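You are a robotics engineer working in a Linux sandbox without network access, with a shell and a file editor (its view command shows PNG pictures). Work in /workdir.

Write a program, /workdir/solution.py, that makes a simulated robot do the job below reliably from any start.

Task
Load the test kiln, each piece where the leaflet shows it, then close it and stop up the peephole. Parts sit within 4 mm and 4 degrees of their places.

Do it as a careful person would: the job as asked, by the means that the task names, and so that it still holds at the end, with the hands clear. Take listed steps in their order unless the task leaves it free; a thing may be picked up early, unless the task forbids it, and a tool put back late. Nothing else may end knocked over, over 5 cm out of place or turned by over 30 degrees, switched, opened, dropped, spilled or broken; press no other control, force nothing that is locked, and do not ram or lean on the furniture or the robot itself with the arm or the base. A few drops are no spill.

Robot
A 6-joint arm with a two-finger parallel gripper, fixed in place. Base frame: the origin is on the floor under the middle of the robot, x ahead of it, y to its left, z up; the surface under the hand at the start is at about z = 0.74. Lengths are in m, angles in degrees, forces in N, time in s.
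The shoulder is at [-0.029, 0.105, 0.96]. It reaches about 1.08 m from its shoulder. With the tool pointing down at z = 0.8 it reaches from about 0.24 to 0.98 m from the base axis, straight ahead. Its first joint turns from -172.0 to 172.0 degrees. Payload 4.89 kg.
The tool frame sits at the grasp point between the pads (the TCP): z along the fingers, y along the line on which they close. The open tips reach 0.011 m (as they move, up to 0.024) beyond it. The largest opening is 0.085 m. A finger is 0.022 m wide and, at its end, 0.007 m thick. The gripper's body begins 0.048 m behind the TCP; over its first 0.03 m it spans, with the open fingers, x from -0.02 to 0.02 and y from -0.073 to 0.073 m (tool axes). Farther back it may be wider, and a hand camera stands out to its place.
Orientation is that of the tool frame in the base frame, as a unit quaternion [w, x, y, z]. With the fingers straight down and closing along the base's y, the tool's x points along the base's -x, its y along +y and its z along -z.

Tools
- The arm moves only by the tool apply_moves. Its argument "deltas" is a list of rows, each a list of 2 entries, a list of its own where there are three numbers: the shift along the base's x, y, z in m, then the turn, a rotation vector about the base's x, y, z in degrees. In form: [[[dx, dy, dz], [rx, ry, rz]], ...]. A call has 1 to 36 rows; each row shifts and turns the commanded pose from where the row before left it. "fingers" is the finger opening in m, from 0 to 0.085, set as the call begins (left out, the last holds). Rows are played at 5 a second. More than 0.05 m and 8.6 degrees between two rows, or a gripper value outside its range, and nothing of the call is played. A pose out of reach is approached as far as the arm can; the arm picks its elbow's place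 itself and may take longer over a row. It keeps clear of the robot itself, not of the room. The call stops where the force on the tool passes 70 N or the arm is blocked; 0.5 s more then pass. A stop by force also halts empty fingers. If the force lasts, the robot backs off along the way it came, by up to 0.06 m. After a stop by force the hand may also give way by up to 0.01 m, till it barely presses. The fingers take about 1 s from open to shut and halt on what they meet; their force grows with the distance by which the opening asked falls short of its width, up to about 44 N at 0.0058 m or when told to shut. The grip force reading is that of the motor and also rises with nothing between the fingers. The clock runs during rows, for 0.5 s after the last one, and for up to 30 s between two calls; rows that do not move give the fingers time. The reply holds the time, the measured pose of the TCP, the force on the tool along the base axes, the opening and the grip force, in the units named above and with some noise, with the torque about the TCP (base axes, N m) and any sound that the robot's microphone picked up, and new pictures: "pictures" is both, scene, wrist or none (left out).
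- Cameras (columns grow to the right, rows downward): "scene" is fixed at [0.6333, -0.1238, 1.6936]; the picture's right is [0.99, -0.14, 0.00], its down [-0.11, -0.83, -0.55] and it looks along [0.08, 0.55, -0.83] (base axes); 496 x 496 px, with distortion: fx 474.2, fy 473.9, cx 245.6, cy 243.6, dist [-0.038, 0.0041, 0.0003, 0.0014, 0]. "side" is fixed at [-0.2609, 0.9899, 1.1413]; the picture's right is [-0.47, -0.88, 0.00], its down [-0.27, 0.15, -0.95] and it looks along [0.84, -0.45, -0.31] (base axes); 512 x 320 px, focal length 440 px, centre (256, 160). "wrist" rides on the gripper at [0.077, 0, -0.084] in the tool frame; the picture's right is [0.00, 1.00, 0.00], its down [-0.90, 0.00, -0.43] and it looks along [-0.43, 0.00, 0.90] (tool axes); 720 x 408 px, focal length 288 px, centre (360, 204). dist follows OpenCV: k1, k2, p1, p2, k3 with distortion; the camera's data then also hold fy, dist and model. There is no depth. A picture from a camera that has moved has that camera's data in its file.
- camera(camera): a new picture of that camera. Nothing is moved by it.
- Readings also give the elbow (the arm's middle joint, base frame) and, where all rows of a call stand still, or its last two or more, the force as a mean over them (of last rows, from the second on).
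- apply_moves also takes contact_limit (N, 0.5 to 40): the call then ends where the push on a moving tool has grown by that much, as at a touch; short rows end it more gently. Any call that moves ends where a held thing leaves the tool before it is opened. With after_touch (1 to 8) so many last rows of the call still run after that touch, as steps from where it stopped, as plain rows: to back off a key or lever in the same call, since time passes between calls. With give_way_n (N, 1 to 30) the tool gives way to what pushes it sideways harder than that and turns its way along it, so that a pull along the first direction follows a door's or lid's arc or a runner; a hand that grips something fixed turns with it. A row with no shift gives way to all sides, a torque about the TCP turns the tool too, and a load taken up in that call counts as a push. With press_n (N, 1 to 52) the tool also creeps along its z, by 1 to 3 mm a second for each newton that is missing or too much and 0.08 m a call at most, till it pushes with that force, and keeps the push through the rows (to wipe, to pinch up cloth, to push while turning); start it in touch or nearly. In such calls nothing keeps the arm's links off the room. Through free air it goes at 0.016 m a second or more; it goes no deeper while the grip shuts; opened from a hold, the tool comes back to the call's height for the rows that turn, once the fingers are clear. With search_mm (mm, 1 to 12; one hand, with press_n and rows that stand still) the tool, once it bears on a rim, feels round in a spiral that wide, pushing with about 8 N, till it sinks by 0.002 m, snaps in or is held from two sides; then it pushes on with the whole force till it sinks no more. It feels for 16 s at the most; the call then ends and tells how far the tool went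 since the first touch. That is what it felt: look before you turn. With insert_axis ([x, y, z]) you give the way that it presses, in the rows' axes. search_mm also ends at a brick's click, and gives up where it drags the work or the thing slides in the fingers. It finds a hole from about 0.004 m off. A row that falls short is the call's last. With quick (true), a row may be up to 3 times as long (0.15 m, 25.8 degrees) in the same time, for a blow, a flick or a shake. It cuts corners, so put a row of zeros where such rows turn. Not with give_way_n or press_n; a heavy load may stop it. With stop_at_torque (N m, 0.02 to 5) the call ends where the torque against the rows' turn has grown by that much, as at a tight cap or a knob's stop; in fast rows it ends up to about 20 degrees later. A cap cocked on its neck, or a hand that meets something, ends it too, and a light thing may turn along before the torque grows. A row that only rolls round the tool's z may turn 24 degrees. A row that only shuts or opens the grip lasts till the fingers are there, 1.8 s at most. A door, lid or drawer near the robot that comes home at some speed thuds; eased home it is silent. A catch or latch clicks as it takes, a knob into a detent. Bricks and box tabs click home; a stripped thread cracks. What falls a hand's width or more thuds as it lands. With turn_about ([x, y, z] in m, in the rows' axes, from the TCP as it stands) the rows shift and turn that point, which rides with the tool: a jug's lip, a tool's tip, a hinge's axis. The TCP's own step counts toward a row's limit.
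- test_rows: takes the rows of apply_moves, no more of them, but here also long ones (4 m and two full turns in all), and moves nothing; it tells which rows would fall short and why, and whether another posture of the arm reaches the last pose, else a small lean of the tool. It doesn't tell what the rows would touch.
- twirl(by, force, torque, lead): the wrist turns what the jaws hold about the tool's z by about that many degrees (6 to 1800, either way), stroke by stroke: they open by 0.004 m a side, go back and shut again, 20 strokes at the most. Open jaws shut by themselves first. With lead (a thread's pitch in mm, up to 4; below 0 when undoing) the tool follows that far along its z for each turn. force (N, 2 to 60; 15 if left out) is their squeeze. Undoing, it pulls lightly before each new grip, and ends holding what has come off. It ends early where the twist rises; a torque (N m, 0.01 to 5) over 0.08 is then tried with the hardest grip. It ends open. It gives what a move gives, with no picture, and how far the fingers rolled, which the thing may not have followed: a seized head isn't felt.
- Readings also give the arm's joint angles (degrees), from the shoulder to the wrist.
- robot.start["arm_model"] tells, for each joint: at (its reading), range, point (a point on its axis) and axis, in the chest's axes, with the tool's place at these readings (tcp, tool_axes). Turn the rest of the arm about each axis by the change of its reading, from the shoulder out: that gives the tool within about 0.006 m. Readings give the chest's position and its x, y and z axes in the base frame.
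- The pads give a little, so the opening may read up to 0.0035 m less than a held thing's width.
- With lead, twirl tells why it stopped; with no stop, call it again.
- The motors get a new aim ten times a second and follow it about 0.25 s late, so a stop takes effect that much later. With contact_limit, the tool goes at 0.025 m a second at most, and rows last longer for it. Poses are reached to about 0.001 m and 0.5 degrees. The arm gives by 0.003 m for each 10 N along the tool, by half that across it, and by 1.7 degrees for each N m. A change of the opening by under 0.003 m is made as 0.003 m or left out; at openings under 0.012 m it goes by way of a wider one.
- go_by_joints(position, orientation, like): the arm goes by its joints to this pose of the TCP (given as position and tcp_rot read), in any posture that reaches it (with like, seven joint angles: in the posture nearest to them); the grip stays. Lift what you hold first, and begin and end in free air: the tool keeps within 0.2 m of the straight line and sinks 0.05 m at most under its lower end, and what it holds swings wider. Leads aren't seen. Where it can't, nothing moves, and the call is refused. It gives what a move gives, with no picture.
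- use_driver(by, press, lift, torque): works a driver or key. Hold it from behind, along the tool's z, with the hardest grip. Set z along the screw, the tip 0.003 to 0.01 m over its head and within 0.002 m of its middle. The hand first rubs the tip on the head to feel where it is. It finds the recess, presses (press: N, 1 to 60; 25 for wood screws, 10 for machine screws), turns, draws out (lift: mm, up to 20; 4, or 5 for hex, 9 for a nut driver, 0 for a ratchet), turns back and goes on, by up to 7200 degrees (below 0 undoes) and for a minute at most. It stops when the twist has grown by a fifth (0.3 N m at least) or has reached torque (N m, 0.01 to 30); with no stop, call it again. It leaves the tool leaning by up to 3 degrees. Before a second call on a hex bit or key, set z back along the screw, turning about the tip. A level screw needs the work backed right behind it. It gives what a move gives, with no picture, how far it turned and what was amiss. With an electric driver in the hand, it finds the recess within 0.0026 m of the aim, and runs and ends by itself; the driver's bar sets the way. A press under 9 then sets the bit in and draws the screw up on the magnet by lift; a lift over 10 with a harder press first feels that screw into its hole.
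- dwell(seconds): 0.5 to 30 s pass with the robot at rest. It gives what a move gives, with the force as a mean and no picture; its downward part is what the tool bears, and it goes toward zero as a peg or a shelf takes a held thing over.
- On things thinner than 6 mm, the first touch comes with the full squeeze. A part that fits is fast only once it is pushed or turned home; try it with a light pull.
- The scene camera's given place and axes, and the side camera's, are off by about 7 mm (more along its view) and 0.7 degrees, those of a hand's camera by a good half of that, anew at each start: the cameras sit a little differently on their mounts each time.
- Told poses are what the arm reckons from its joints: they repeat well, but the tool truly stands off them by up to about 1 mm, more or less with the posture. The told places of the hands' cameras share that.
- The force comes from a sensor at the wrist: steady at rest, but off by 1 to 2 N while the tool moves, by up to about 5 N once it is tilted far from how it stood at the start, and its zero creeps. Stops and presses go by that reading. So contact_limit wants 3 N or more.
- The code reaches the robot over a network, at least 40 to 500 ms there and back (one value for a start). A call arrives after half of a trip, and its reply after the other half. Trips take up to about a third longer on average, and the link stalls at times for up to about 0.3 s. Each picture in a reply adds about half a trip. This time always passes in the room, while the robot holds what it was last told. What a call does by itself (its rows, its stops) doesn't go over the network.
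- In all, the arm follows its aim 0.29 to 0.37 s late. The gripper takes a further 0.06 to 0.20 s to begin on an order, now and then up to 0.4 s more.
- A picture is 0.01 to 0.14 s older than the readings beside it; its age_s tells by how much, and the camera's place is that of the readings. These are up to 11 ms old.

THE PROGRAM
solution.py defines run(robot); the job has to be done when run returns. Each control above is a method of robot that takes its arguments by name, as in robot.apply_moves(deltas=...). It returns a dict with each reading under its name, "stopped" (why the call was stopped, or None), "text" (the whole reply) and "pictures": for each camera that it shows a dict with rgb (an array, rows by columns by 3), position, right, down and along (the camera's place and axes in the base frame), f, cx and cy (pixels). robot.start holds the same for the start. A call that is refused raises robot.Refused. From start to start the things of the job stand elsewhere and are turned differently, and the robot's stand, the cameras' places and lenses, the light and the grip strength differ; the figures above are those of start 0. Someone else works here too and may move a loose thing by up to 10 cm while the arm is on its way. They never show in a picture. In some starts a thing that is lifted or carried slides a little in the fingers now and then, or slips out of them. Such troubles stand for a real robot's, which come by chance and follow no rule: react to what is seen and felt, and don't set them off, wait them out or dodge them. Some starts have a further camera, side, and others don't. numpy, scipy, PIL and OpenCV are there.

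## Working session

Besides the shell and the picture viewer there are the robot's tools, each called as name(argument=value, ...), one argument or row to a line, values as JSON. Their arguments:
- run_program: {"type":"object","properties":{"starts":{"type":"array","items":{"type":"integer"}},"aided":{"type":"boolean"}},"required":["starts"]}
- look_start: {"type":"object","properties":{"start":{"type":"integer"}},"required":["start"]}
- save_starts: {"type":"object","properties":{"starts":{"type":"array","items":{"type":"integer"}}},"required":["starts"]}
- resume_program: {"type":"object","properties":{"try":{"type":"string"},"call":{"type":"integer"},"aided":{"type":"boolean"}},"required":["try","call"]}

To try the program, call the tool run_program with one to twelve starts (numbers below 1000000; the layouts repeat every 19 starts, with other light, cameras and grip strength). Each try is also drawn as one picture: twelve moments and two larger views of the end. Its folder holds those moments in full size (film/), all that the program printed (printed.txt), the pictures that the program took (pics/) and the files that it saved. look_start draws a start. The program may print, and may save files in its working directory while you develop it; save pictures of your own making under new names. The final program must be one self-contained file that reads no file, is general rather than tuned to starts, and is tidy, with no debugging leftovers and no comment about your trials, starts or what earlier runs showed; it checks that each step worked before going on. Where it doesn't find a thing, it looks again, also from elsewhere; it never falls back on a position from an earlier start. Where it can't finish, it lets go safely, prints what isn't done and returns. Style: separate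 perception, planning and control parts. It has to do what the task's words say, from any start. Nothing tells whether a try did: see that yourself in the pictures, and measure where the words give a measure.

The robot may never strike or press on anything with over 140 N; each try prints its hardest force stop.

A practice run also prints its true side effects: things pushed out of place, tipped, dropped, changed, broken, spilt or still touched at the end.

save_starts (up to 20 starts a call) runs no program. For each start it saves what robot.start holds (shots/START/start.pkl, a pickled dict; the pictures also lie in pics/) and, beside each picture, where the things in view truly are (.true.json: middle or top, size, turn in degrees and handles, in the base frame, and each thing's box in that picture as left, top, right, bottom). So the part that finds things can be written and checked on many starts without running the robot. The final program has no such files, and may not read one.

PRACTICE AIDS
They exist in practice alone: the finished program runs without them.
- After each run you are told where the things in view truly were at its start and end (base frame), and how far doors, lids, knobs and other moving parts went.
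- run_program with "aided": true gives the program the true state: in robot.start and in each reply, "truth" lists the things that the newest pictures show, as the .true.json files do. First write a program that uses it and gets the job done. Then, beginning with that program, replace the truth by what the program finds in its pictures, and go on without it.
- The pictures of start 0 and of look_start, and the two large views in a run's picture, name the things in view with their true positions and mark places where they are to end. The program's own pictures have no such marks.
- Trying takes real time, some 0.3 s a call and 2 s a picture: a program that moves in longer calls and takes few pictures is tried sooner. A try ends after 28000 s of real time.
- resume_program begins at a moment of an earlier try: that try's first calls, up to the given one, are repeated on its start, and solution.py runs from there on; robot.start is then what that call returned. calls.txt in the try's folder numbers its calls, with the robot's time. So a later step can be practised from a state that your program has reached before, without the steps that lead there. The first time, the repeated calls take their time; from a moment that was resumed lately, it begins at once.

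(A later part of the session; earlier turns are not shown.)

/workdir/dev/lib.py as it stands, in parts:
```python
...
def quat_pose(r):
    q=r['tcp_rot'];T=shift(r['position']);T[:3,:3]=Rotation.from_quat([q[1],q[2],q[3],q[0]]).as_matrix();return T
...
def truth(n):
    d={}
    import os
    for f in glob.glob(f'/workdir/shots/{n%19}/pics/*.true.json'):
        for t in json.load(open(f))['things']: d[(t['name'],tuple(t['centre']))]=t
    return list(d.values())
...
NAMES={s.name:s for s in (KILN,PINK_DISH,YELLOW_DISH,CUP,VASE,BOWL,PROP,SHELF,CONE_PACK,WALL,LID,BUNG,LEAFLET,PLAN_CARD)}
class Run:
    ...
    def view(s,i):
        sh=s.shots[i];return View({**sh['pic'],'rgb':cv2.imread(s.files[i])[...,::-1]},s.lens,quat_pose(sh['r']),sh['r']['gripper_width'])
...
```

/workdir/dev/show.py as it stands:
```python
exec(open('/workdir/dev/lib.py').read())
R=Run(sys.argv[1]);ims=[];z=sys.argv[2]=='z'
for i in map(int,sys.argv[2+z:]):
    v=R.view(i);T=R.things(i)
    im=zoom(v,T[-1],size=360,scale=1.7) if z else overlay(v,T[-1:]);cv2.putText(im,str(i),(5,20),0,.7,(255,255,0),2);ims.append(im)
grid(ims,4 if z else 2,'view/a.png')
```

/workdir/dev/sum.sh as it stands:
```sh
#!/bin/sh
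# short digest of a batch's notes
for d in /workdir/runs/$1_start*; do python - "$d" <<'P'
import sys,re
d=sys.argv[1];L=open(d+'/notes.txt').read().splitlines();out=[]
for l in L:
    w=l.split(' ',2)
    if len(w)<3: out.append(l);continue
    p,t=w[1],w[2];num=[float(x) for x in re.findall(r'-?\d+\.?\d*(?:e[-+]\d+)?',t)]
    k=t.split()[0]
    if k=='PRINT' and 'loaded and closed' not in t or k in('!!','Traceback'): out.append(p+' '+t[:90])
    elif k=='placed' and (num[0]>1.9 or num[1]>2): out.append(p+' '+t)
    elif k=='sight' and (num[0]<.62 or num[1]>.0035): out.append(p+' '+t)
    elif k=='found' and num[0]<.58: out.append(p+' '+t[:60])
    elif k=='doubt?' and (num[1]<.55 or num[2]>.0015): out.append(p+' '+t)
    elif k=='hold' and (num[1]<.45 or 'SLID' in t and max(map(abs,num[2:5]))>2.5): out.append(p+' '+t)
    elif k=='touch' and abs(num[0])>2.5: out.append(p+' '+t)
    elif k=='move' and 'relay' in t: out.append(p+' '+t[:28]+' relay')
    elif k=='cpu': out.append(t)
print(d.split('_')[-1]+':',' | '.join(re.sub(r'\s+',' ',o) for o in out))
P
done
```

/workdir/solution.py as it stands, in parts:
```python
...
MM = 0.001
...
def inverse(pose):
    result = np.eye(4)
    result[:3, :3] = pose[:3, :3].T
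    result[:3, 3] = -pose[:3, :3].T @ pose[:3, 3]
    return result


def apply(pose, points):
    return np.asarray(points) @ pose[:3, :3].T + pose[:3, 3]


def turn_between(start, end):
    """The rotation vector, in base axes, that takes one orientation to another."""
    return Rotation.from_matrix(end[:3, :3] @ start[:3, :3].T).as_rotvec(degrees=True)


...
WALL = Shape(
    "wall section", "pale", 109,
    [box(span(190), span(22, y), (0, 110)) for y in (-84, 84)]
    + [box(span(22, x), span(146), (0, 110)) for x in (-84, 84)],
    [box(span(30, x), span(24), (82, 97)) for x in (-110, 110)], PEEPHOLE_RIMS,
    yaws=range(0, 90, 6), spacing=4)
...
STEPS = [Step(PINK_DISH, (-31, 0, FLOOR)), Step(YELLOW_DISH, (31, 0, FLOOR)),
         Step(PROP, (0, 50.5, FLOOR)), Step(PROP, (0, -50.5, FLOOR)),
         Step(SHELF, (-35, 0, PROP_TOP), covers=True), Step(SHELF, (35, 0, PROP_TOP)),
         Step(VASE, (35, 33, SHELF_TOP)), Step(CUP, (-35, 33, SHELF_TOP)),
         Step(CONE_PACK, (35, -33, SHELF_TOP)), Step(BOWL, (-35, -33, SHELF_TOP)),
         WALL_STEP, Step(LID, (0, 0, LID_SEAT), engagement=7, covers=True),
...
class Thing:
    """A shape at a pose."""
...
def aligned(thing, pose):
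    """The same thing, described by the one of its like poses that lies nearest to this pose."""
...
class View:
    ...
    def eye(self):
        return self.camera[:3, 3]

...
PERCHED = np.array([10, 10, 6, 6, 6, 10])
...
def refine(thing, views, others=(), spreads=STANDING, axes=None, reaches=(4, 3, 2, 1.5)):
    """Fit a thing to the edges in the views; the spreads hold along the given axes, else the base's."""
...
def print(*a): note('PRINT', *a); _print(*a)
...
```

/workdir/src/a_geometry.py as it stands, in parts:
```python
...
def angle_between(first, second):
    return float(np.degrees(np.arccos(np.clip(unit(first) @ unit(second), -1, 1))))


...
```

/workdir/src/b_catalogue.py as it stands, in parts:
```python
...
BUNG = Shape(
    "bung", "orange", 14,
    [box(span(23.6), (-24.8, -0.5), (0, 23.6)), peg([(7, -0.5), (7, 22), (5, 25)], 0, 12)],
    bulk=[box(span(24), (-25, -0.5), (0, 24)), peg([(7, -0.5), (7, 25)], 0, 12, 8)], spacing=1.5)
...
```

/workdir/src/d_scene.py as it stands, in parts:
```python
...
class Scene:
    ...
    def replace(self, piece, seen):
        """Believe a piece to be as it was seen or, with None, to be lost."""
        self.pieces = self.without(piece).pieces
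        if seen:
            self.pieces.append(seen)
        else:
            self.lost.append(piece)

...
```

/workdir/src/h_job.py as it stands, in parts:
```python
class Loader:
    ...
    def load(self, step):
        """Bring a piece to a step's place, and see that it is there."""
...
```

run_program(
  starts=[20,21,23,24,25,26,27,30,31,32,35,36],
)

```text
start 20: the program ran to its end; ended at 724 s after 297 calls; force stops 0; side effects: none; picture: runs/016_start20/film.png
truly, at the start (base frame, m): kiln prop middle [0.284, 0.848, 0.759], turned -43.0 degrees; kiln shelf middle [0.344, 0.685, 0.744], turned -48.0 degrees; kiln prop middle [0.261, 0.782, 0.759], turned 143.0 degrees; kiln shelf middle [0.416, 0.621, 0.744], turned -46.0 degrees; pink unfired dish middle [0.544, 0.446, 0.751], turned -59.0 degrees; yellow unfired dish middle [0.767, 0.366, 0.751], turned 135.0 degrees; blue unfired cup middle [0.641, 0.36, 0.759], turned 73.0 degrees; green unfired vase middle [0.722, 0.453, 0.761], turned 24.0 degrees; purple unfired bowl middle [0.794, 0.491, 0.754], turned -21.0 degrees; witness cone pack middle [0.828, 0.245, 0.758], turned -54.0 degrees; kiln wall section middle [0.431, 0.883, 0.795], turned -42.0 degrees; kiln lid middle [0.963, 0.31, 0.766], turned 55.0 degrees; peephole bung middle [0.839, 0.568, 0.752], turned 53.0 degrees
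truly, at the end (base frame, m): kiln prop middle [0.573, 0.559, 0.802], turned -45.0 degrees; kiln shelf middle [0.633, 0.569, 0.825], turned -45.0 degrees; kiln prop middle [0.643, 0.63, 0.802], turned -45.0 degrees; kiln shelf middle [0.583, 0.619, 0.825], turned -45.0 degrees; pink unfired dish middle [0.587, 0.616, 0.794], turned -55.0 degrees; yellow unfired dish middle [0.631, 0.572, 0.794], turned 137.0 degrees; blue unfired cup middle [0.606, 0.642, 0.849], turned 41.0 degrees; green unfired vase middle [0.656, 0.593, 0.851], turned 39.0 degrees; purple unfired bowl middle [0.56, 0.595, 0.844], turned 20.0 degrees; witness cone pack middle [0.61, 0.546, 0.848], turned -45.0 degrees; kiln wall section middle [0.609, 0.594, 0.83], turned -45.0 degrees; kiln lid middle [0.608, 0.593, 0.904], turned 45.0 degrees; peephole bung middle [0.566, 0.501, 0.848], turned -45.0 degrees; test kiln leaflet middle [0.811, 0.86, 0.873], turned -48.0 degrees
yellow dish: the yellow dish is not where it was
The kiln is loaded and closed, and the peephole is stopped.

start 21: the program ran to its end; ended at 690 s after 274 calls; force stops 0; side effects: none; picture: runs/016_start21/film.png
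truly, at the start (base frame, m): kiln prop middle [0.23, 0.721, 0.759], turned -30.0 degrees; kiln shelf middle [0.386, 0.714, 0.744], turned -32.0 degrees; kiln prop middle [0.312, 0.805, 0.759], turned 127.0 degrees; kiln shelf middle [0.444, 0.616, 0.744], turned -19.0 degrees; pink unfired dish middle [0.549, 0.44, 0.751], turned -22.0 degrees; yellow unfired dish middle [0.761, 0.4, 0.751], turned -86.0 degrees; blue unfired cup middle [0.614, 0.374, 0.759], turned -101.0 degrees; green unfired vase middle [0.783, 0.213, 0.761], turned -120.0 degrees; purple unfired bowl middle [0.842, 0.48, 0.754], turned -67.0 degrees; witness cone pack middle [0.946, 0.159, 0.758], turned 60.0 degrees; kiln wall section middle [0.521, 0.93, 0.795], turned -37.0 degrees; kiln lid middle [0.963, 0.356, 0.766], turned -48.0 degrees; peephole bung middle [0.849, 0.137, 0.752], turned 22.0 degrees
truly, at the end (base frame, m): kiln prop middle [0.608, 0.523, 0.802], turned 135.0 degrees; kiln shelf middle [0.669, 0.534, 0.825], turned -45.0 degrees; kiln prop middle [0.68, 0.595, 0.802], turned -45.0 degrees; kiln shelf middle [0.618, 0.583, 0.825], turned -45.0 degrees; pink unfired dish middle [0.621, 0.58, 0.794], turned -15.0 degrees; yellow unfired dish middle [0.665, 0.536, 0.794], turned -134.0 degrees; blue unfired cup middle [0.642, 0.607, 0.849], turned -172.0 degrees; green unfired vase middle [0.692, 0.557, 0.851], turned -64.0 degrees; purple unfired bowl middle [0.596, 0.56, 0.844], turned -79.0 degrees; witness cone pack middle [0.645, 0.51, 0.848], turned 135.0 degrees; kiln wall section middle [0.644, 0.56, 0.83], turned -45.0 degrees; kiln lid middle [0.644, 0.559, 0.904], turned -45.0 degrees; peephole bung middle [0.6, 0.467, 0.848], turned -45.0 degrees;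 test kiln leaflet middle [0.893, 0.77, 0.873], turned -43.0 degrees
The kiln is loaded and closed, and the peephole is stopped.

start 23: the program ran to its end; ended at 715 s after 298 calls; force stops 0; side effects: none; picture: runs/016_start23/film.png
truly, at the start (base frame, m): kiln prop middle [0.278, 0.692, 0.759], turned -59.0 degrees; kiln shelf middle [0.42, 0.616, 0.744], turned -41.0 degrees; kiln prop middle [0.362, 0.716, 0.759], turned -37.0 degrees; kiln shelf middle [0.468, 0.515, 0.744], turned 175.0 degrees; pink unfired dish middle [0.554, 0.406, 0.751], turned -164.0 degrees; yellow unfired dish middle [0.609, 0.354, 0.751], turned -77.0 degrees; blue unfired cup middle [0.72, 0.347, 0.759], turned 175.0 degrees; green unfired vase middle [0.83, 0.2, 0.761], turned -52.0 degrees; purple unfired bowl middle [0.793, 0.658, 0.754], turned -15.0 degrees; witness cone pack middle [0.801, 0.136, 0.758], turned 67.0 degrees; kiln wall section middle [0.491, 0.817, 0.795], turned -50.0 degrees; kiln lid middle [1.009, 0.31, 0.766], turned -130.0 degrees; peephole bung middle [0.895, 0.082, 0.752], turned -76.0 degrees
truly, at the end (base frame, m): kiln prop middle [0.643, 0.488, 0.802], turned 135.0 degrees; kiln shelf middle [0.704, 0.499, 0.825], turned -45.0 degrees; kiln prop middle [0.714, 0.56, 0.802], turned 135.0 degrees; kiln shelf middle [0.654, 0.548, 0.825], turned 135.0 degrees; pink unfired dish middle [0.657, 0.545, 0.794], turned -134.0 degrees; yellow unfired dish middle [0.701, 0.502, 0.794], turned -142.0 degrees; blue unfired cup middle [0.678, 0.572, 0.849], turned 164.0 degrees; green unfired vase middle [0.728, 0.522, 0.851], turned -78.0 degrees; purple unfired bowl middle [0.63, 0.523, 0.844], turned 166.0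 degrees; witness cone pack middle [0.681, 0.476, 0.848], turned 135.0 degrees; kiln wall section middle [0.679, 0.524, 0.83], turned -45.0 degrees; kiln lid middle [0.679, 0.524, 0.904], turned -134.0 degrees; peephole bung middle [0.636, 0.43, 0.848], turned -45.0 degrees
wall section: a move was stopped in row 6: the held thing left the tool
The kiln is loaded and closed, and the peephole is stopped.

start 24: the program ran to its end; ended at 681 s after 290 calls; force stops 0; side effects: none; picture: runs/016_start24/film.png
truly, at the start (base frame, m): kiln prop middle [0.243, 0.676, 0.759], turned 39.0 degrees; kiln shelf middle [0.308, 0.642, 0.744], turned -41.0 degrees; kiln prop middle [0.139, 0.771, 0.759], turned -77.0 degrees; kiln shelf middle [0.363, 0.571, 0.744], turned -48.0 degrees; pink unfired dish middle [0.912, 0.181, 0.751], turned -148.0 degrees; yellow unfired dish middle [0.737, 0.485, 0.751], turned 144.0 degrees; blue unfired cup middle [0.785, 0.098, 0.759], turned 142.0 degrees; green unfired vase middle [0.458, 0.461, 0.761], turned 72.0 degrees; purple unfired bowl middle [0.71, 0.263, 0.754], turned -26.0 degrees; witness cone pack middle [0.612, 0.335, 0.758], turned -113.0 degrees; kiln wall section middle [0.377, 0.923, 0.795], turned 72.0 degrees; kiln lid middle [0.846, 0.361, 0.766], turned -34.0 degrees; peephole bung middle [0.529, 0.368, 0.752], turned 43.0 degrees
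truly, at the end (base frame, m): kiln prop middle [0.609, 0.595, 0.802], turned -45.0 degrees; kiln shelf middle [0.598, 0.535, 0.825], turned -45.0 degrees; kiln prop middle [0.537, 0.524, 0.802], turned 135.0 degrees; kiln shelf middle [0.547, 0.584, 0.825], turned -45.0 degrees; pink unfired dish middle [0.551, 0.581, 0.794], turned -73.0 degrees; yellow unfired dish middle [0.595, 0.537, 0.794], turned 145.0 degrees; blue unfired cup middle [0.572, 0.607, 0.849], turned 107.0 degrees; green unfired vase middle [0.621, 0.558, 0.851], turned 60.0 degrees; purple unfired bowl middle [0.524, 0.56, 0.844], turned 5.0 degrees; witness cone pack middle [0.574, 0.51, 0.848], turned -45.0 degrees; kiln wall section middle [0.574, 0.559, 0.83], turned -45.0 degrees; kiln lid middle [0.572, 0.558, 0.904], turned -45.0 degrees; peephole bung middle [0.53, 0.466, 0.848], turned -45.0 degrees; test kiln leaflet middle [0.737, 0.747, 0.873], turned -37.0 degrees
cone pack: a move was stopped in row 6: the held thing left the tool
The kiln is loaded and closed, and the peephole is stopped.

start 25: the program ran to its end; ended at 635 s after 273 calls; force stops 0; side effects: none; picture: runs/016_start25/film.png
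truly, at the start (base frame, m): kiln prop middle [0.191, 0.754, 0.759], turned -40.0 degrees; kiln shelf middle [0.329, 0.698, 0.744], turned -52.0 degrees; kiln prop middle [0.241, 0.815, 0.759], turned 147.0 degrees; kiln shelf middle [0.403, 0.554, 0.744], turned 63.0 degrees; pink unfired dish middle [0.519, 0.465, 0.751], turned 103.0 degrees; yellow unfired dish middle [0.603, 0.38, 0.751], turned 51.0 degrees; blue unfired cup middle [0.734, 0.395, 0.759], turned 0.0 degrees; green unfired vase middle [0.712, 0.709, 0.761], turned 57.0 degrees; purple unfired bowl middle [0.785, 0.241, 0.754], turned -158.0 degrees; witness cone pack middle [0.783, 0.474, 0.758], turned -168.0 degrees; kiln wall section middle [0.451, 0.855, 0.795], turned -39.0 degrees; kiln lid middle [0.948, 0.325, 0.766], turned 45.0 degrees; peephole bung middle [0.643, 0.441, 0.752], turned -45.0 degrees
truly, at the end (base frame, m): kiln prop middle [0.572, 0.56, 0.802], turned 135.0 degrees; kiln shelf middle [0.632, 0.57, 0.825], turned -45.0 degrees; kiln prop middle [0.644, 0.631, 0.802], turned -45.0 degrees; kiln shelf middle [0.582, 0.618, 0.825], turned 135.0 degrees; pink unfired dish middle [0.586, 0.616, 0.794], turned 110.0 degrees; yellow unfired dish middle [0.63, 0.573, 0.794], turned -30.0 degrees; blue unfired cup middle [0.606, 0.643, 0.849], turned -53.0 degrees; purple unfired bowl middle [0.56, 0.595, 0.844], turned -120.0 degrees; kiln wall section middle [0.608, 0.595, 0.83], turned -45.0 degrees; kiln lid middle [0.607, 0.594, 0.904], turned 46.0 degrees; peephole bung middle [0.565, 0.502, 0.848], turned -45.0 degrees; test kiln leaflet middle [0.828, 0.83, 0.873], turned -37.0 degrees
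The kiln is loaded and closed, and the peephole is stopped.

start 26: the program ran to its end; ended at 642 s after 288 calls; force stops 0; side effects: none; picture: runs/016_start26/film.png
truly, at the start (base frame, m): kiln prop middle [0.119, 0.641, 0.759], turned -42.0 degrees; kiln shelf middle [0.2, 0.689, 0.744], turned 59.0 degrees; kiln prop middle [0.092, 0.822, 0.759], turned -13.0 degrees; kiln shelf middle [0.306, 0.614, 0.744], turned -57.0 degrees; pink unfired dish middle [0.5, 0.274, 0.751], turned -69.0 degrees; yellow unfired dish middle [0.372, 0.391, 0.751], turned 7.0 degrees; blue unfired cup middle [0.633, 0.17, 0.759], turned 170.0 degrees; green unfired vase middle [0.667, 0.539, 0.761], turned 152.0 degrees; purple unfired bowl middle [0.3, 0.464, 0.754], turned -114.0 degrees; witness cone pack middle [0.66, 0.094, 0.758], turned 13.0 degrees; kiln wall section middle [0.309, 0.904, 0.795], turned 145.0 degrees; kiln lid middle [0.733, 0.346, 0.766], turned -60.0 degrees; peephole bung middle [0.85, 0.209, 0.752], turned -83.0 degrees
truly, at the end (base frame, m): kiln prop middle [0.503, 0.559, 0.802], turned 135.0 degrees; kiln shelf middle [0.492, 0.499, 0.825], turned -45.0 degrees; kiln prop middle [0.431, 0.488, 0.802], turned 135.0 degrees; kiln shelf middle [0.442, 0.548, 0.825], turned -45.0 degrees; pink unfired dish middle [0.445, 0.544, 0.794], turned -39.0 degrees; yellow unfired dish middle [0.489, 0.501, 0.794], turned -69.0 degrees; blue unfired cup middle [0.465, 0.571, 0.849], turned 120.0 degrees; green unfired vase middle [0.515, 0.522, 0.851], turned 162.0 degrees; purple unfired bowl middle [0.419, 0.525, 0.844], turned -82.0 degrees; witness cone pack middle [0.468, 0.475, 0.848], turned 135.0 degrees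; kiln wall section middle [0.467, 0.524, 0.83], turned -45.0 degrees; kiln lid middle [0.467, 0.523, 0.904], turned -45.0 degrees; peephole bung middle [0.424, 0.43, 0.848], turned -45.0 degrees; test kiln leaflet middle [0.691, 0.743, 0.873], turned -39.0 degrees
The kiln is loaded and closed, and the peephole is stopped.

start 27: the program ran to its end; ended at 743 s after 308 calls; force stops 0; side effects: none; picture: runs/016_start27/film.png
truly, at the start (base frame, m): kiln prop middle [0.254, 0.719, 0.759], turned -20.0 degrees; kiln shelf middle [0.385, 0.689, 0.744], turned -41.0 degrees; kiln prop middle [0.299, 0.835, 0.759], turned -50.0 degrees; kiln shelf middle [0.442, 0.622, 0.744], turned -48.0 degrees; pink unfired dish middle [0.502, 0.465, 0.751], turned 115.0 degrees; yellow unfired dish middle [0.957, 0.128, 0.751], turned -14.0 degrees; blue unfired cup middle [0.726, 0.383, 0.759], turned -87.0 degrees; green unfired vase middle [0.747, 0.227, 0.761], turned 20.0 degrees; purple unfired bowl middle [0.853, 0.517, 0.754], turned -84.0 degrees; witness cone pack middle [0.836, 0.201, 0.758], turned 109.0 degrees; kiln wall section middle [0.466, 0.948, 0.795], turned -160.0 degrees; kiln lid middle [0.936, 0.349, 0.766], turned -54.0 degrees; peephole bung middle [0.694, 0.309, 0.752], turned -106.0 degrees
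truly, at the end (base frame, m): kiln prop middle [0.679, 0.594, 0.802], turned -45.0 degrees; kiln shelf middle [0.668, 0.534, 0.825], turned -45.0 degrees; kiln prop middle [0.608, 0.523, 0.802], turned 135.0 degrees; kiln shelf middle [0.618, 0.583, 0.825], turned -45.0 degrees; pink unfired dish middle [0.621, 0.581, 0.794], turned 102.0 degrees; yellow unfired dish middle [0.666, 0.537, 0.794], turned -28.0 degrees; blue unfired cup middle [0.642, 0.606, 0.849], turned -141.0 degrees; green unfired vase middle [0.692, 0.558, 0.851], turned 77.0 degrees; purple unfired bowl middle [0.596, 0.56, 0.844], turned -103.0 degrees; witness cone pack middle [0.645, 0.511, 0.848], turned 135.0 degrees; kiln wall section middle [0.644, 0.559, 0.83], turned -45.0 degrees; kiln lid middle [0.644, 0.557, 0.904], turned -45.0 degrees; peephole bung middle [0.601, 0.465, 0.848], turned -44.0 degrees; test kiln leaflet middle [0.882, 0.776, 0.873], turned -56.0 degrees
lid: the fingers did not shut on the piece
The kiln is loaded and closed, and the peephole is stopped.

start 30: the program ran to its end; ended at 682 s after 271 calls; force stops 0; side effects: none; picture: runs/016_start30/film.png
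truly, at the start (base frame, m): kiln prop middle [0.784, 0.004, 0.759], turned 29.0 degrees; kiln shelf middle [0.615, -0.211, 0.744], turned -125.0 degrees; kiln prop middle [0.697, -0.261, 0.759], turned -136.0 degrees; kiln shelf middle [0.462, -0.307, 0.744], turned -54.0 degrees; pink unfired dish middle [0.345, -0.399, 0.751], turned 60.0 degrees; yellow unfired dish middle [0.114, -0.702, 0.751], turned -37.0 degrees; blue unfired cup middle [0.325, -0.492, 0.759], turned 54.0 degrees; green unfired vase middle [0.244, -0.5, 0.761], turned 133.0 degrees; purple unfired bowl middle [0.608, -0.607, 0.754], turned -46.0 degrees; witness cone pack middle [0.259, -0.835, 0.758], turned -67.0 degrees; kiln wall section middle [0.862, -0.311, 0.795], turned 40.0 degrees; kiln lid middle [0.352, -0.712, 0.766], turned -138.0 degrees; peephole bung middle [0.188, -0.615, 0.752], turned -21.0 degrees
truly, at the end (base frame, m): kiln prop middle [0.487, -0.431, 0.802], turned -135.0 degrees; kiln shelf middle [0.498, -0.491, 0.825], turned -135.0 degrees; kiln prop middle [0.559, -0.502, 0.802], turned 45.0 degrees; kiln shelf middle [0.548, -0.441, 0.825], turned 45.0 degrees; pink unfired dish middle [0.546, -0.444, 0.794], turned 73.0 degrees; yellow unfired dish middle [0.501, -0.488, 0.794], turned -18.0 degrees; blue unfired cup middle [0.572, -0.465, 0.849], turned 54.0 degrees; green unfired vase middle [0.522, -0.514, 0.851], turned 90.0 degrees; purple unfired bowl middle [0.525, -0.418, 0.844], turned -40.0 degrees; witness cone pack middle [0.475, -0.468, 0.848], turned 45.0 degrees; kiln wall section middle [0.524, -0.467, 0.83], turned -135.0 degrees; kiln lid middle [0.524, -0.465, 0.904], turned -135.0 degrees; peephole bung middle [0.431, -0.424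, 0.848], turned -135.0 degrees; test kiln leaflet middle [0.734, -0.712, 0.873], turned -127.0 degrees
The kiln is loaded and closed, and the peephole is stopped.

start 31: the program ran to its end; ended at 712 s after 271 calls; force stops 0; side effects: none; picture: runs/016_start31/film.png
truly, at the start (base frame, m): kiln prop middle [0.122, 0.667, 0.759], turned 129.0 degrees; kiln shelf middle [0.31, 0.575, 0.744], turned -47.0 degrees; kiln prop middle [0.234, 0.712, 0.759], turned -94.0 degrees; kiln shelf middle [0.401, 0.457, 0.744], turned -150.0 degrees; pink unfired dish middle [0.555, 0.302, 0.751], turned 148.0 degrees; yellow unfired dish middle [0.834, 0.021, 0.751], turned 27.0 degrees; blue unfired cup middle [0.59, 0.227, 0.759], turned 54.0 degrees; green unfired vase middle [0.46, 0.541, 0.761], turned -173.0 degrees; purple unfired bowl middle [0.815, 0.452, 0.754], turned -156.0 degrees; witness cone pack middle [0.907, 0.078, 0.758], turned -90.0 degrees; kiln wall section middle [0.431, 0.753, 0.795], turned -45.0 degrees; kiln lid middle [0.861, 0.241, 0.766], turned -36.0 degrees; peephole bung middle [0.718, 0.117, 0.752], turned -176.0 degrees
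truly, at the end (base frame, m): kiln prop middle [0.573, 0.417, 0.802], turned -45.0 degrees; kiln shelf middle [0.633, 0.428, 0.825], turned -45.0 degrees; kiln prop middle [0.644, 0.488, 0.802], turned 135.0 degrees; kiln shelf middle [0.583, 0.477, 0.825], turned 135.0 degrees; pink unfired dish middle [0.586, 0.475, 0.794], turned 120.0 degrees; yellow unfired dish middle [0.63, 0.431, 0.794], turned -16.0 degrees; blue unfired cup middle [0.608, 0.5, 0.849], turned -4.0 degrees; green unfired vase middle [0.657, 0.452, 0.851], turned 138.0 degrees; purple unfired bowl middle [0.56, 0.454, 0.844], turned 158.0 degrees; witness cone pack middle [0.61, 0.404, 0.848], turned -45.0 degrees; kiln wall section middle [0.609, 0.453, 0.83], turned -45.0 degrees; kiln lid middle [0.608, 0.451, 0.904], turned -45.0 degrees; peephole bung middle [0.566, 0.359, 0.848], turned -44.0 degrees; test kiln leaflet middle [0.822, 0.673, 0.873], turned -47.0 degrees
The kiln is loaded and closed, and the peephole is stopped.

start 32: the program ran to its end; ended at 669 s after 284 calls; force stops 0; side effects: none; picture: runs/016_start32/film.png
truly, at the start (base frame, m): kiln prop middle [0.262, 0.613, 0.759], turned -44.0 degrees; kiln shelf middle [0.379, 0.572, 0.744], turned -42.0 degrees; kiln prop middle [0.274, 0.723, 0.759], turned 118.0 degrees; kiln shelf middle [0.435, 0.504, 0.744], turned -37.0 degrees; pink unfired dish middle [0.599, 0.286, 0.751], turned -35.0 degrees; yellow unfired dish middle [0.689, 0.26, 0.751], turned 28.0 degrees; blue unfired cup middle [0.549, 0.339, 0.759], turned 169.0 degrees; green unfired vase middle [0.794, 0.512, 0.761], turned -16.0 degrees; purple unfired bowl middle [0.748, 0.337, 0.754], turned 37.0 degrees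; witness cone pack middle [0.747, 0.188, 0.758], turned -121.0 degrees; kiln wall section middle [0.479, 0.761, 0.795], turned -49.0 degrees; kiln lid middle [0.931, 0.283, 0.766], turned 143.0 degrees; peephole bung middle [0.841, 0.159, 0.752], turned -104.0 degrees
truly, at the end (base frame, m): kiln prop middle [0.679, 0.524, 0.802], turned 135.0 degrees; kiln shelf middle [0.669, 0.463, 0.825], turned -45.0 degrees; kiln prop middle [0.607, 0.453, 0.802], turned -45.0 degrees; kiln shelf middle [0.619, 0.513, 0.825], turned -45.0 degrees; pink unfired dish middle [0.622, 0.51, 0.794], turned 15.0 degrees; yellow unfired dish middle [0.665, 0.466, 0.794], turned 38.0 degrees; blue unfired cup middle [0.642, 0.537, 0.849], turned 93.0 degrees; green unfired vase middle [0.692, 0.486, 0.851], turned -19.0 degrees; purple unfired bowl middle [0.595, 0.489, 0.844], turned 33.0 degrees; witness cone pack middle [0.644, 0.439, 0.848], turned -45.0 degrees; kiln wall section middle [0.644, 0.488, 0.83], turned -45.0 degrees; kiln lid middle [0.645, 0.489, 0.904], turned 135.0 degrees; peephole bung middle [0.601, 0.395, 0.848], turned -45.0 degrees; test kiln leaflet middle [0.827, 0.746, 0.873], turned -43.0 degrees
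yellow dish: the fingers met something
The kiln is loaded and closed, and the peephole is stopped.

start 35: the program ran to its end; ended at 698 s after 307 calls; force stops 0; side effects: none; picture: runs/016_start35/film.png
truly, at the start (base frame, m): kiln prop middle [0.393, 0.773, 0.759], turned -43.0 degrees; kiln shelf middle [0.451, 0.6, 0.744], turned -39.0 degrees; kiln prop middle [0.348, 0.681, 0.759], turned -30.0 degrees; kiln shelf middle [0.648, 0.657, 0.744], turned 102.0 degrees; pink unfired dish middle [0.769, 0.316, 0.751], turned -94.0 degrees; yellow unfired dish middle [0.597, 0.372, 0.751], turned 80.0 degrees; blue unfired cup middle [0.887, 0.101, 0.759], turned 90.0 degrees; green unfired vase middle [0.711, 0.239, 0.761], turned 180.0 degrees; purple unfired bowl middle [0.501, 0.544, 0.754], turned 147.0 degrees; witness cone pack middle [1.028, 0.134, 0.758], turned -121.0 degrees; kiln wall section middle [0.553, 0.874, 0.795], turned -32.0 degrees; kiln lid middle [0.982, 0.293, 0.766], turned 135.0 degrees; peephole bung middle [0.913, 0.163, 0.752], turned 64.0 degrees
truly, at the end (base frame, m): kiln prop middle [0.679, 0.453, 0.802], turned 135.0 degrees; kiln shelf middle [0.739, 0.463, 0.825], turned -45.0 degrees; kiln prop middle [0.751, 0.523, 0.802], turned -45.0 degrees; kiln shelf middle [0.689, 0.513, 0.825], turned 135.0 degrees; pink unfired dish middle [0.692, 0.511, 0.794], turned -62.0 degrees; yellow unfired dish middle [0.737, 0.466, 0.794], turned 3.0 degrees; blue unfired cup middle [0.713, 0.536, 0.849], turned 6.0 degrees; green unfired vase middle [0.763, 0.487, 0.851], turned -176.0 degrees; purple unfired bowl middle [0.666, 0.49, 0.844], turned 105.0 degrees; kiln wall section middle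 [0.714, 0.49, 0.83], turned -45.0 degrees; kiln lid middle [0.714, 0.49, 0.904], turned 135.0 degrees; peephole bung middle [0.67, 0.396, 0.848], turned -45.0 degrees; test kiln leaflet middle [0.925, 0.664, 0.873], turned -49.0 degrees
yellow dish: the fingers did not shut on the piece
prop: no grip serves
The kiln is loaded and closed, and the peephole is stopped.

start 36: the program ran to its end; ended at 652 s after 272 calls; force stops 0; side effects: none; picture: runs/016_start36/film.png
truly, at the start (base frame, m): kiln prop middle [0.208, 0.658, 0.759], turned 133.0 degrees; kiln shelf middle [0.481, 0.633, 0.744], turned -51.0 degrees; kiln prop middle [0.326, 0.686, 0.759], turned 151.0 degrees; kiln shelf middle [0.442, 0.474, 0.744], turned -159.0 degrees; pink unfired dish middle [0.834, 0.1, 0.751], turned -165.0 degrees; yellow unfired dish middle [0.711, 0.325, 0.751], turned -112.0 degrees; blue unfired cup middle [0.728, 0.241, 0.759], turned 131.0 degrees; green unfired vase middle [0.533, 0.383, 0.761], turned -38.0 degrees; purple unfired bowl middle [0.845, 0.373, 0.754], turned -109.0 degrees; witness cone pack middle [0.799, 0.172, 0.758], turned -35.0 degrees; kiln wall section middle [0.461, 0.87, 0.795], turned 27.0 degrees; kiln lid middle [0.962, 0.262, 0.766], turned 147.0 degrees; peephole bung middle [0.873, 0.034, 0.752], turned -153.0 degrees
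truly, at the end (base frame, m): kiln prop middle [0.608, 0.452, 0.802], turned -45.0 degrees; kiln shelf middle [0.669, 0.464, 0.825], turned -45.0 degrees; kiln prop middle [0.678, 0.524, 0.802], turned 135.0 degrees; kiln shelf middle [0.618, 0.512, 0.825], turned 135.0 degrees; pink unfired dish middle [0.622, 0.51, 0.794], turned -88.0 degrees; yellow unfired dish middle [0.666, 0.466, 0.794], turned -104.0 degrees; blue unfired cup middle [0.642, 0.536, 0.849], turned 105.0 degrees; green unfired vase middle [0.691, 0.487, 0.851], turned -48.0 degrees; purple unfired bowl middle [0.596, 0.489, 0.844], turned -101.0 degrees; witness cone pack middle [0.644, 0.44, 0.848], turned -45.0 degrees; kiln wall section middle [0.644, 0.488, 0.83], turned -45.0 degrees; kiln lid middle [0.642, 0.488, 0.904], turned 135.0 degrees; peephole bung middle [0.6, 0.395, 0.848], turned -45.0 degrees; test kiln leaflet middle [0.882, 0.702, 0.873], turned -58.0 degrees
The kiln is loaded and closed, and the peephole is stopped.
```

```bash
cd /workdir; sh dev/sum.sh 016
```

```text
start20: p15 sight yellow dish 0.0 [0.0101 0.0016] | p15 PRINT yellow dish: the yellow dish is not where it was | p67 move bung 13.0 3.0 [ 26. 72 relay | p68 sight bung 0.59 [3.00e-04 1.01e+00] | p76 placed bung [2.1 3. ] | p78 doubt? lid 2 0.9 [0.0018 0.59 ] | cpu 46 sim 723.9 pictures 81
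start21: p47 hold cone pack 0.18 0.81 [-0.2 0. 6.3] [ 0. 0.9 -0.1] SLID | p69 placed bung [1.4 3.6] | cpu 42 sim 690.2 pictures 72
start23: p52 placed purple bowl [2.3 0. ] | p56 !! stopped in row 6: the held thing left the tool; the commanded pose is now the measured  | p56 PRINT wall section: a move was stopped in row 6: the held thing left the tool | p66 doubt? purple bowl 2 0.67 [0.0017 0. ] | p68 sight purple bowl 0.61 [0.0015 0. ] | p77 placed bung [0.8 2.5] | p79 doubt? lid 2 0.8 [0.0018 0.5466] | cpu 45 sim 715.4 pictures 82
start24: p21 hold prop 0.55 0.94 [ 0.2 -0.1 2.7] [-0. 0.2 -0.1] SLID | p46 !! stopped in row 6: the held thing left the tool; the commanded pose is now the measured  | p46 PRINT cone pack: a move was stopped in row 6: the held thing left the tool | p71 hold bung 0.11 0.85 [ 2.7 -0. 7.5] [ 0. 10.4 -0.3] SLID | p75 doubt? lid 2 0.86 [0.0016 0.4643] | cpu 43 sim 680.5 pictures 78
start25: p69 placed bung [1.3 3.9] | cpu 41 sim 634.5 pictures 72
start26: p71 hold bung 0.65 0.87 [ 2.8 0. -2.6] [-0.2 0.3 0.2] SLID | cpu 44 sim 642.2 pictures 76
start27: p54 move wall section 11.7 2.5 [ relay | p65 PRINT lid: the fingers did not shut on the piece | p73 placed lid [2.3 0. ] | cpu 47 sim 742.6 pictures 81
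start30: cpu 42 sim 681.8 pictures 72
start31: p21 hold prop 0.25 0.93 [0. 0. 4.8] [ 0. 0.1 -0.1] SLID | p43 hold blue cup 0.32 0.86 [0.2 0.1 2.6] [-0.2 -0.8 0. ] SLID | p69 placed bung [1.3 3.8] | cpu 43 sim 711.5 pictures 72
start32: p15 PRINT yellow dish: the fingers met something | p67 placed lid [2.2 0.3] | cpu 43 sim 668.6 pictures 75
start35: p15 PRINT yellow dish: the fingers did not shut on the piece | p21 PRINT prop: no grip serves | p26 hold prop 0.72 0.94 [ 4.4 0.1 -1.8] [ 0. -0.6 0. ] SLID | p69 move bung 8.9 0.0 [ 1. 69. relay | p78 placed bung [2.5 3.7] | cpu 48 sim 698.0 pictures 81
start36: p25 hold prop 0.26 0.9 [-0.1 0. 5.1] [ 0. -0.3 -0. ] SLID | p69 placed bung [1.3 3.7] | cpu 42 sim 651.9 pictures 72
```

```bash
cd /workdir; cp solution.py dev/solution_016.py; grep -h -A0 "touch" runs/016_start*/notes.txt | wc -l; cat > dev/t20.py <<'E'
exec(open('/workdir/dev/lib.py').read())
for d in sorted(glob.glob(f'/workdir/runs/{sys.argv[1]}_start*')):
    R=Run(d.split('/')[-1]);k=R.scene[0].pose;N=R.notes;out=[]
    for nm in ('wall section','lid','bung'):
        i=[j for j,n in enumerate(N) if n[2].startswith('placed '+nm)][-1]
        t=[n for n in N[:i] if n[2].startswith('touch')][-1][2].split(']',1)
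        s=[n for n in N[:i] if n[2].startswith('sight')][-1]
        th=Thing(NAMES[nm],s[3][1]);st=[x for x in STEPS if x.shape is th.shape][0]
        if nm=='bung': th=refine(th,[R.view(s[1]-1),R.view(s[1])],[x for n in N[:i] if n[3] and n[3][0] in('wall section',) for x in [Thing(WALL,n[3][1])]][-1:],PERCHED)
        th=aligned(th,k@st.place);rel=inverse(k@st.place)@th.pose
        out.append(f"{nm[:4]} touch{t[1][5:]} at {(( apply(rel,th.shape.middle)-th.shape.middle)/MM).round(1)} {turn_between(np.eye(4),rel).round(1) if nm=='bung' else ''}")
    print(d.split('_')[-1][5:],*out)
E
export OMP_NUM_THREADS=1; python dev/t20.py 016 | sed 's/  */ /g'
```

```text
319
20 wall touch [ 0.4 -1.5 0.1] at [ 0.6 -1.2 0.4] lid touch [-0.2 -0.9 -0.5] at [ 0.5 -1.8 -0.5] bung touch [-0.8 -0.3 0.8] at [-0.1 -0.4 -1.4] [ 2.3 -2.1 0.5]
21 wall touch [-0.6 -1.2 -0.2] at [-0.3 0.7 -0. ] lid touch [ 1.4 -0.3 -0.6] at [ 0.7 0.6 -0.2] bung touch [-1.3 0.3 1.1] at [-1.8 -0.5 0.2] [ 2.4 -2.9 0. ]
23 wall touch [ 0.2 -0.8 0.5] at [-0.5 -1. 0. ] lid touch [ 0.9 1.2 -1.3] at [-0.7 -0.4 0.1] bung touch [0.3 1.9 0.4] at [-0.5 -0.3 0.5] [2.6 0.1 1. ]
24 wall touch [ 1.2 -0.9 -0. ] at [ 0.8 -0.6 -0.2] lid touch [-0.3 -0.7 -0.6] at [ 1.2 -1.6 -0.6] bung touch [-1.9 1.6 0.4] at [-0.7 -0.5 -1. ] [ 1.9 -2.5 -0.8]
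25 wall touch [-0.6 -0.6 -0.3] at [-0.1 -0.8 -0.1] lid touch [-0.5 -0.4 -1.4] at [ 0.4 -0.8 -1.1] bung touch [-1.4 1.1 -0.3] at [-1. -0.7 0.4] [ 3.8 -1.6 0.5]
26 wall touch [-0.4 0.1 0.7] at [-0. -0.5 0.2] lid touch [ 0.6 0.8 -0.9] at [ 1.3 -0.2 -0.6] bung touch [-0.1 -1.8 2. ] at [ 0.1 -0.3 -1.2] [ 2.6 -1.1 0.1]
27 wall touch [ 1.8 -0. 0.1] at [ 0.8 -0.5 0.3] lid touch [ 1.7 -1.4 -0.5] at [ 2.2 -2.1 -0.5] bung touch [0. 1.6 1.3] at [ 0.4 -1.1 -0.6] [ 1.9 -0.7 0.6]
30 wall touch [ 0.9 -1.2 -1. ] at [ 0.3 -0.3 -0. ] lid touch [-0.9 -0.3 -0.8] at [-1. -1.5 -0.8] bung touch [-1.2 -0.9 1.5] at [-0.5 -0.7 -1. ] [ 2.4 -1.1 -0.2]
31 wall touch [-0. -0.6 0. ] at [-0.1 -0.1 -0.1] lid touch [ 1.6 -1. -0.6] at [ 1.3 -1. -0.9] bung touch [0.6 0.5 0.5] at [ 0.1 -1. -0.9] [2.1 3.5 0.8]
32 wall touch [ 0.1 -0.8 0.5] at [ 0.7 -1. 0.2] lid touch [ 0.2 2.3 -0.5] at [ 0.9 1. -0.7] bung touch [-0.6 1.7 0.7] at [-0.4 -0.7 -0. ] [ 1.8 0.4 -0.1]
35 wall touch [-0.4 -0.4 -0.7] at [-0.7 -0.1 0.3] lid touch [-0.5 -0.1 -0.8] at [-0.8 0.9 -0.4] bung touch [-2.7 0.6 0.9] at [-2.1 -0.9 -1.3] [ 1.2 -3.5 0.3]
36 wall touch [-0.3 -2.2 0.7] at [ 0.6 -0.6 -0.5] lid touch [-0.5 -0.9 -0.1] at [-0.1 -1.6 -0.6] bung touch [-1.5 1.7 0.9] at [-0.6 -0.9 -0.2] [ 2.4 -2.8 0.9]
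```

```bash
cd /workdir && cat > dev/t21.py <<'E'
exec(open('/workdir/dev/lib.py').read())
print([t for t in truth(3) if 'bung' in t['name']])
for d in sorted(glob.glob(f'/workdir/runs/{sys.argv[1]}_start*')):
    R=Run(d.split('/')[-1]);k=R.scene[0].pose;N=R.notes
    i=[j for j,n in enumerate(N) if n[2].startswith('placed bung')][-1]
    c=[n for n in N[:i] if n[2].startswith('touch')][-1][0];h=[n for n in N[:i] if n[2].startswith('hold')][-1]
    a=quat_pose(R.calls[h[0]][3]);b=quat_pose(R.calls[c-1][3]);th=Thing(BUNG,h[3][1])
    print(d[-2:],'tool turn',(turn_between(a,b)@k[:3,:3]).round(1),'y axis slope',round(np.degrees(b[2,1]),1),'bung before',turn_between(np.eye(4),inverse(k)@th.pose).round(1),'F',(np.array(R.calls[c-1][3]['wrist_force'])@k[:3,:3]).round(1),(np.array(R.calls[c][3]['wrist_force'])@k[:3,:3]).round(1),'lean',round(angle_between(b[:3,2],-Z)))
E
export OMP_NUM_THREADS=1; python dev/t21.py 016 | sed 's/  */ /g'; python dev/show.py 016_start31 z 68 69 70 71
```

```text
[{'name': 'peephole bung', 'centre': [0.813, 0.267, 0.752], 'size': [0.024, 0.05, 0.024], 'yaw': -142.0, 'tilt': 0, 'foot_top_z': [0.74, 0.764], 'box': [307, 167, 320, 182]}]
20 tool turn [ 0.1 -0.3 -0.3] y axis slope -0.7 bung before [1.9 0.4 0.4] F [ 0.6 -10.7 1.5] [0.8 0.1 0.4] lean 19
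21 tool turn [-0.9 -0.7 0. ] y axis slope -0.5 bung before [-0.6 0.2 -0.2] F [-0.4 -7.7 -1.8] [ 0.6 -0.6 -1. ] lean 9
23 tool turn [-0.5 0.6 0.2] y axis slope 0.7 bung before [-0.3 0.3 0.2] F [ -1.9 -13.7 0.6] [-0.2 -0.5 -0.4] lean 10
24 tool turn [ 0. -1.4 -0.1] y axis slope -1.3 bung before [-10.1 -0.1 -0.1] F [ 1.6 -0.8 3.3] [0.8 0.4 3.6] lean 30
25 tool turn [-0.2 -0.8 0. ] y axis slope -1.1 bung before [ 1.6 -0.1 0. ] F [ 3.7 -8.1 -0.2] [ 1.6 -0.6 -0.2] lean 30
26 tool turn [-1.1 -0.5 0.2] y axis slope -0.4 bung before [ 0.4 0. -0.2] F [ 1.8 -8.5 0.6] [ 0.5 -0.6 -0. ] lean 9
27 tool turn [-2.3 0.3 0.3] y axis slope 0.3 bung before [ 0.4 -0. 0. ] F [-3.4 -6.2 -1.1] [ 0.2 -0.1 0.3] lean 17
30 tool turn [-0.5 0.2 0.1] y axis slope 0.1 bung before [ 0.1 -0. 0.1] F [ -0.4 -10.7 0.7] [-0.9 -1.1 -0. ] lean 19
31 tool turn [-0.2 0.8 0.1] y axis slope 0.6 bung before [-0.3 0.5 0.2] F [-1.9 -3.6 -0.1] [ 0.5 -1.8 0.1] lean 20
32 tool turn [-3.3 1. 0.2] y axis slope 0.7 bung before [-0.2 0.4 -0.3] F [ 1. -7.8 0.9] [-0.1 -0.2 0.3] lean 7
35 tool turn [ 0.1 -1.9 -0. ] y axis slope -2.2 bung before [-0.6 0.1 -0. ] F [-0.4 -5.2 -1.8] [-0.1 -0.2 0.1] lean 11
36 tool turn [-1.5 -0.8 0.1] y axis slope -1.1 bung before [-0.3 0.2 -0. ] F [-0.9 -7.7 0.5] [-0.5 -2.5 0.6] lean 19Traceback (most recent call last):
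  File "/workdir/dev/show.py", line 5, in <module>
    im=zoom(v,T[-1],size=360,scale=1.7) if z else overlay(v,T[-1:]);cv2.putText(im,str(i),(5,20),0,.7,(255,255,0),2);ims.append(im)
              ~^^^^
IndexError: list index out of range
```

```bash
cd /workdir && cat dev/r2.py; tail -22 runs/016_start31/notes.txt | cut -c1-150; sed -n '255,262p' runs/016_start31/calls.txt | cut -c1-200; python - <<'E'
import pickle
L=pickle.load(open('/workdir/runs/016_start32/log.pkl','rb'))
for c in L['calls'][-24:-8]: print(c[0],len(c[2]['deltas']),{k:v for k,v in c[2].items() if k!='deltas'},c[3]['text'][:330].replace('\n',' ') if 'give_way_n' in c[2] else '')
E
```

```text
def run(robot):
    arm=Arm(robot);k=standing_at(0.6086,0.5945,-44.99,.7392);ax=k[:3,1];home=arm.pose
    def show(tag):
        r=arm.reading
        print(tag,r['t'],(apply(inverse(k),arm.pose[:3,3])/MM).round(1),round(length(turn_between(arm.pose,home)),1),(np.array(r['wrist_force'])@k[:3,:3]).round(1),(r['stopped'] or '')[11:17])
    row=lambda d:[(ax*d*MM).tolist(),[0,0,0]]
    for mode in ('give','press'):
      for x,z in ((36.3,125.4),(36.5,125),(33.5,125),(35,124),(35,127.5)):
        p=home.copy();p[:3,3]=apply(k,np.array([x,-163,z])*MM)
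        arm.follow([p]);arm.follow([shift(.02*ax)@p],.01);show((mode,x,z))
        for it in range(3):
            if mode=='give': arm.reading=robot.apply_moves(deltas=[row(.5)]*16,give_way_n=1,contact_limit=10)
            else: arm.reading=robot.apply_moves(deltas=[row(0)]*12,give_way_n=1,press_n=6,insert_axis=ax.tolist())
            show(' ');arm.aim=arm.pose
            if apply(inverse(k),arm.pose[:3,3])[1]>-.136: break
            arm.follow([shift(-.002*ax)@arm.pose],.01)
        arm.follow([shift(-.035*ax)@arm.pose],.01)
222 p60 doubt? purple bowl 2 0.69 [0. 0.]
222 p60 doubt? wall section 2 0.8 [0. 0.]
222 p60 move lid 0.6 0.0 [  7.  58.  54. 112.  90. -16.] 
224 p61 sight lid 0.91 [0.0006 0.0579]
228 p61 grip 31.5 20.3 [0.0, -0.8, 0.1] [0.4 0.2 0.1]
229 p62 hold lid 0.63 0.86 [ 0.6 -0.1  0.1] [ 0.  -0.2  0. ] 
232 p63 hold lid 0.7 0.7
238 p63 touch -0.6 [0.5, 1.9, 4.6] 31.5 [ 1.6 -1.  -0.6]
243 p64 sight lid 0.89 [0.0019 0.0227]
243 p64 placed lid [1.9 0. ]
243 p64 move bung 4.3 1.0 [  8.  43.  91. 133. 110.  94.] 
245 p65 sight bung 0.81 [0.0007 0.0273]
249 p65 grip 24.0 20.1 [0.7, -0.6, -0.5] [ 0.4  0.1 -0.1]
250 p66 hold bung 0.41 0.76 [-0.5  0.3 -0.2] [-0.2  0.   0. ] 
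253 p67 hold bung 0.7 0.7
259 p67 touch -0.5 [-3.9, -1.2, -0.1] 24.0 [0.6 0.5 0.5]
267 p69 sight bung 0.82 [1.3000e-03 3.8191e+00] fit1
267 p69 placed bung [1.3 3.8]
271 p71 doubt? lid 2 0.68 [0. 0.]
271 p71 doubt? bung 1 0.9 [0.0008 0.1196]
271 p71 PRINT The kiln is loaded and closed, and the peephole is stopped.
271 p71 cpu 43 sim 711.5 pictures 72
255 657.7 s apply_moves
256 665.9 s apply_moves
257 673.9 s apply_moves
258 678.5 s apply_moves
259 682.7 s apply_moves
260 684.7 s apply_moves
261 686.7 s apply_moves
262 687.9 s apply_moves
261 5 {'contact_limit': 6} 
262 4 {'fingers': 0.016} 
263 1 {'pictures': 'wrist'} 
264 6 {} 
265 15 {} 
266 1 {'pictures': 'wrist'} 
267 1 {} 
268 4 {'contact_limit': 8} 
269 36 {'contact_limit': 8, 'give_way_n': 1} t: 627.1 position: [0.5816, 0.3744, 0.8635] tcp_rot: [0.061, -0.385, 0.92, 0.037] wrist_force: [0.0, -0.5, 0.4] wrist_torque: [0.1, -0.03, 0.01] gripper_width: 0.024 finger_force: 32.0 joint angles: [22.0, 26.8, 0.0, 102.5, 136.3, 85.7, -23.1] elbow: [0.2351, 0.0782, 1.3392] joints allow a turn about the tool's z of: [190.0, -15
270 33 {'contact_limit': 8, 'give_way_n': 1} t: 634.5 position: [0.5877, 0.3808, 0.8642] tcp_rot: [0.054, -0.382, 0.922, 0.03] wrist_force: [-0.5, -0.7, 0.9] wrist_torque: [0.05, 0.0, 0.01] gripper_width: 0.024 finger_force: 32.5 joint angles: [22.6, 28.0, 0.0, 100.1, 134.3, 86.6, -22.2] elbow: [0.2411, 0.0829, 1.335] joints allow a turn about the tool's z of: [190.0, -150
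271 15 {'contact_limit': 8, 'give_way_n': 1} t: 638.3 position: [0.5877, 0.3809, 0.8642] tcp_rot: [0.054, -0.382, 0.922, 0.03] wrist_force: [-2.5, -3.4, 1.1] wrist_torque: [0.04, -0.02, 0.02] gripper_width: 0.024 finger_force: 32.7 joint angles: [22.6, 28.0, 0.0, 100.0, 134.1, 86.6, -22.2] elbow: [0.2419, 0.083, 1.3351] joints allow a turn about the tool's z of: [190.0, -1
272 15 {'contact_limit': 8, 'give_way_n': 1} t: 642.0 position: [0.5884, 0.3817, 0.8643] tcp_rot: [0.053, -0.382, 0.922, 0.029] wrist_force: [-4.8, -6.2, 0.9] wrist_torque: [0.03, -0.08, 0.01] gripper_width: 0.024 finger_force: 32.2 joint angles: [22.7, 28.2, 0.0, 99.7, 134.0, 86.7, -22.0] elbow: [0.2419, 0.0839, 1.3349] joints allow a turn about the tool's z of: [190.0, -
273 4 {'fingers': 0.031} 
274 5 {} 
275 1 {} 
276 4 {'fingers': 0.085} 
```

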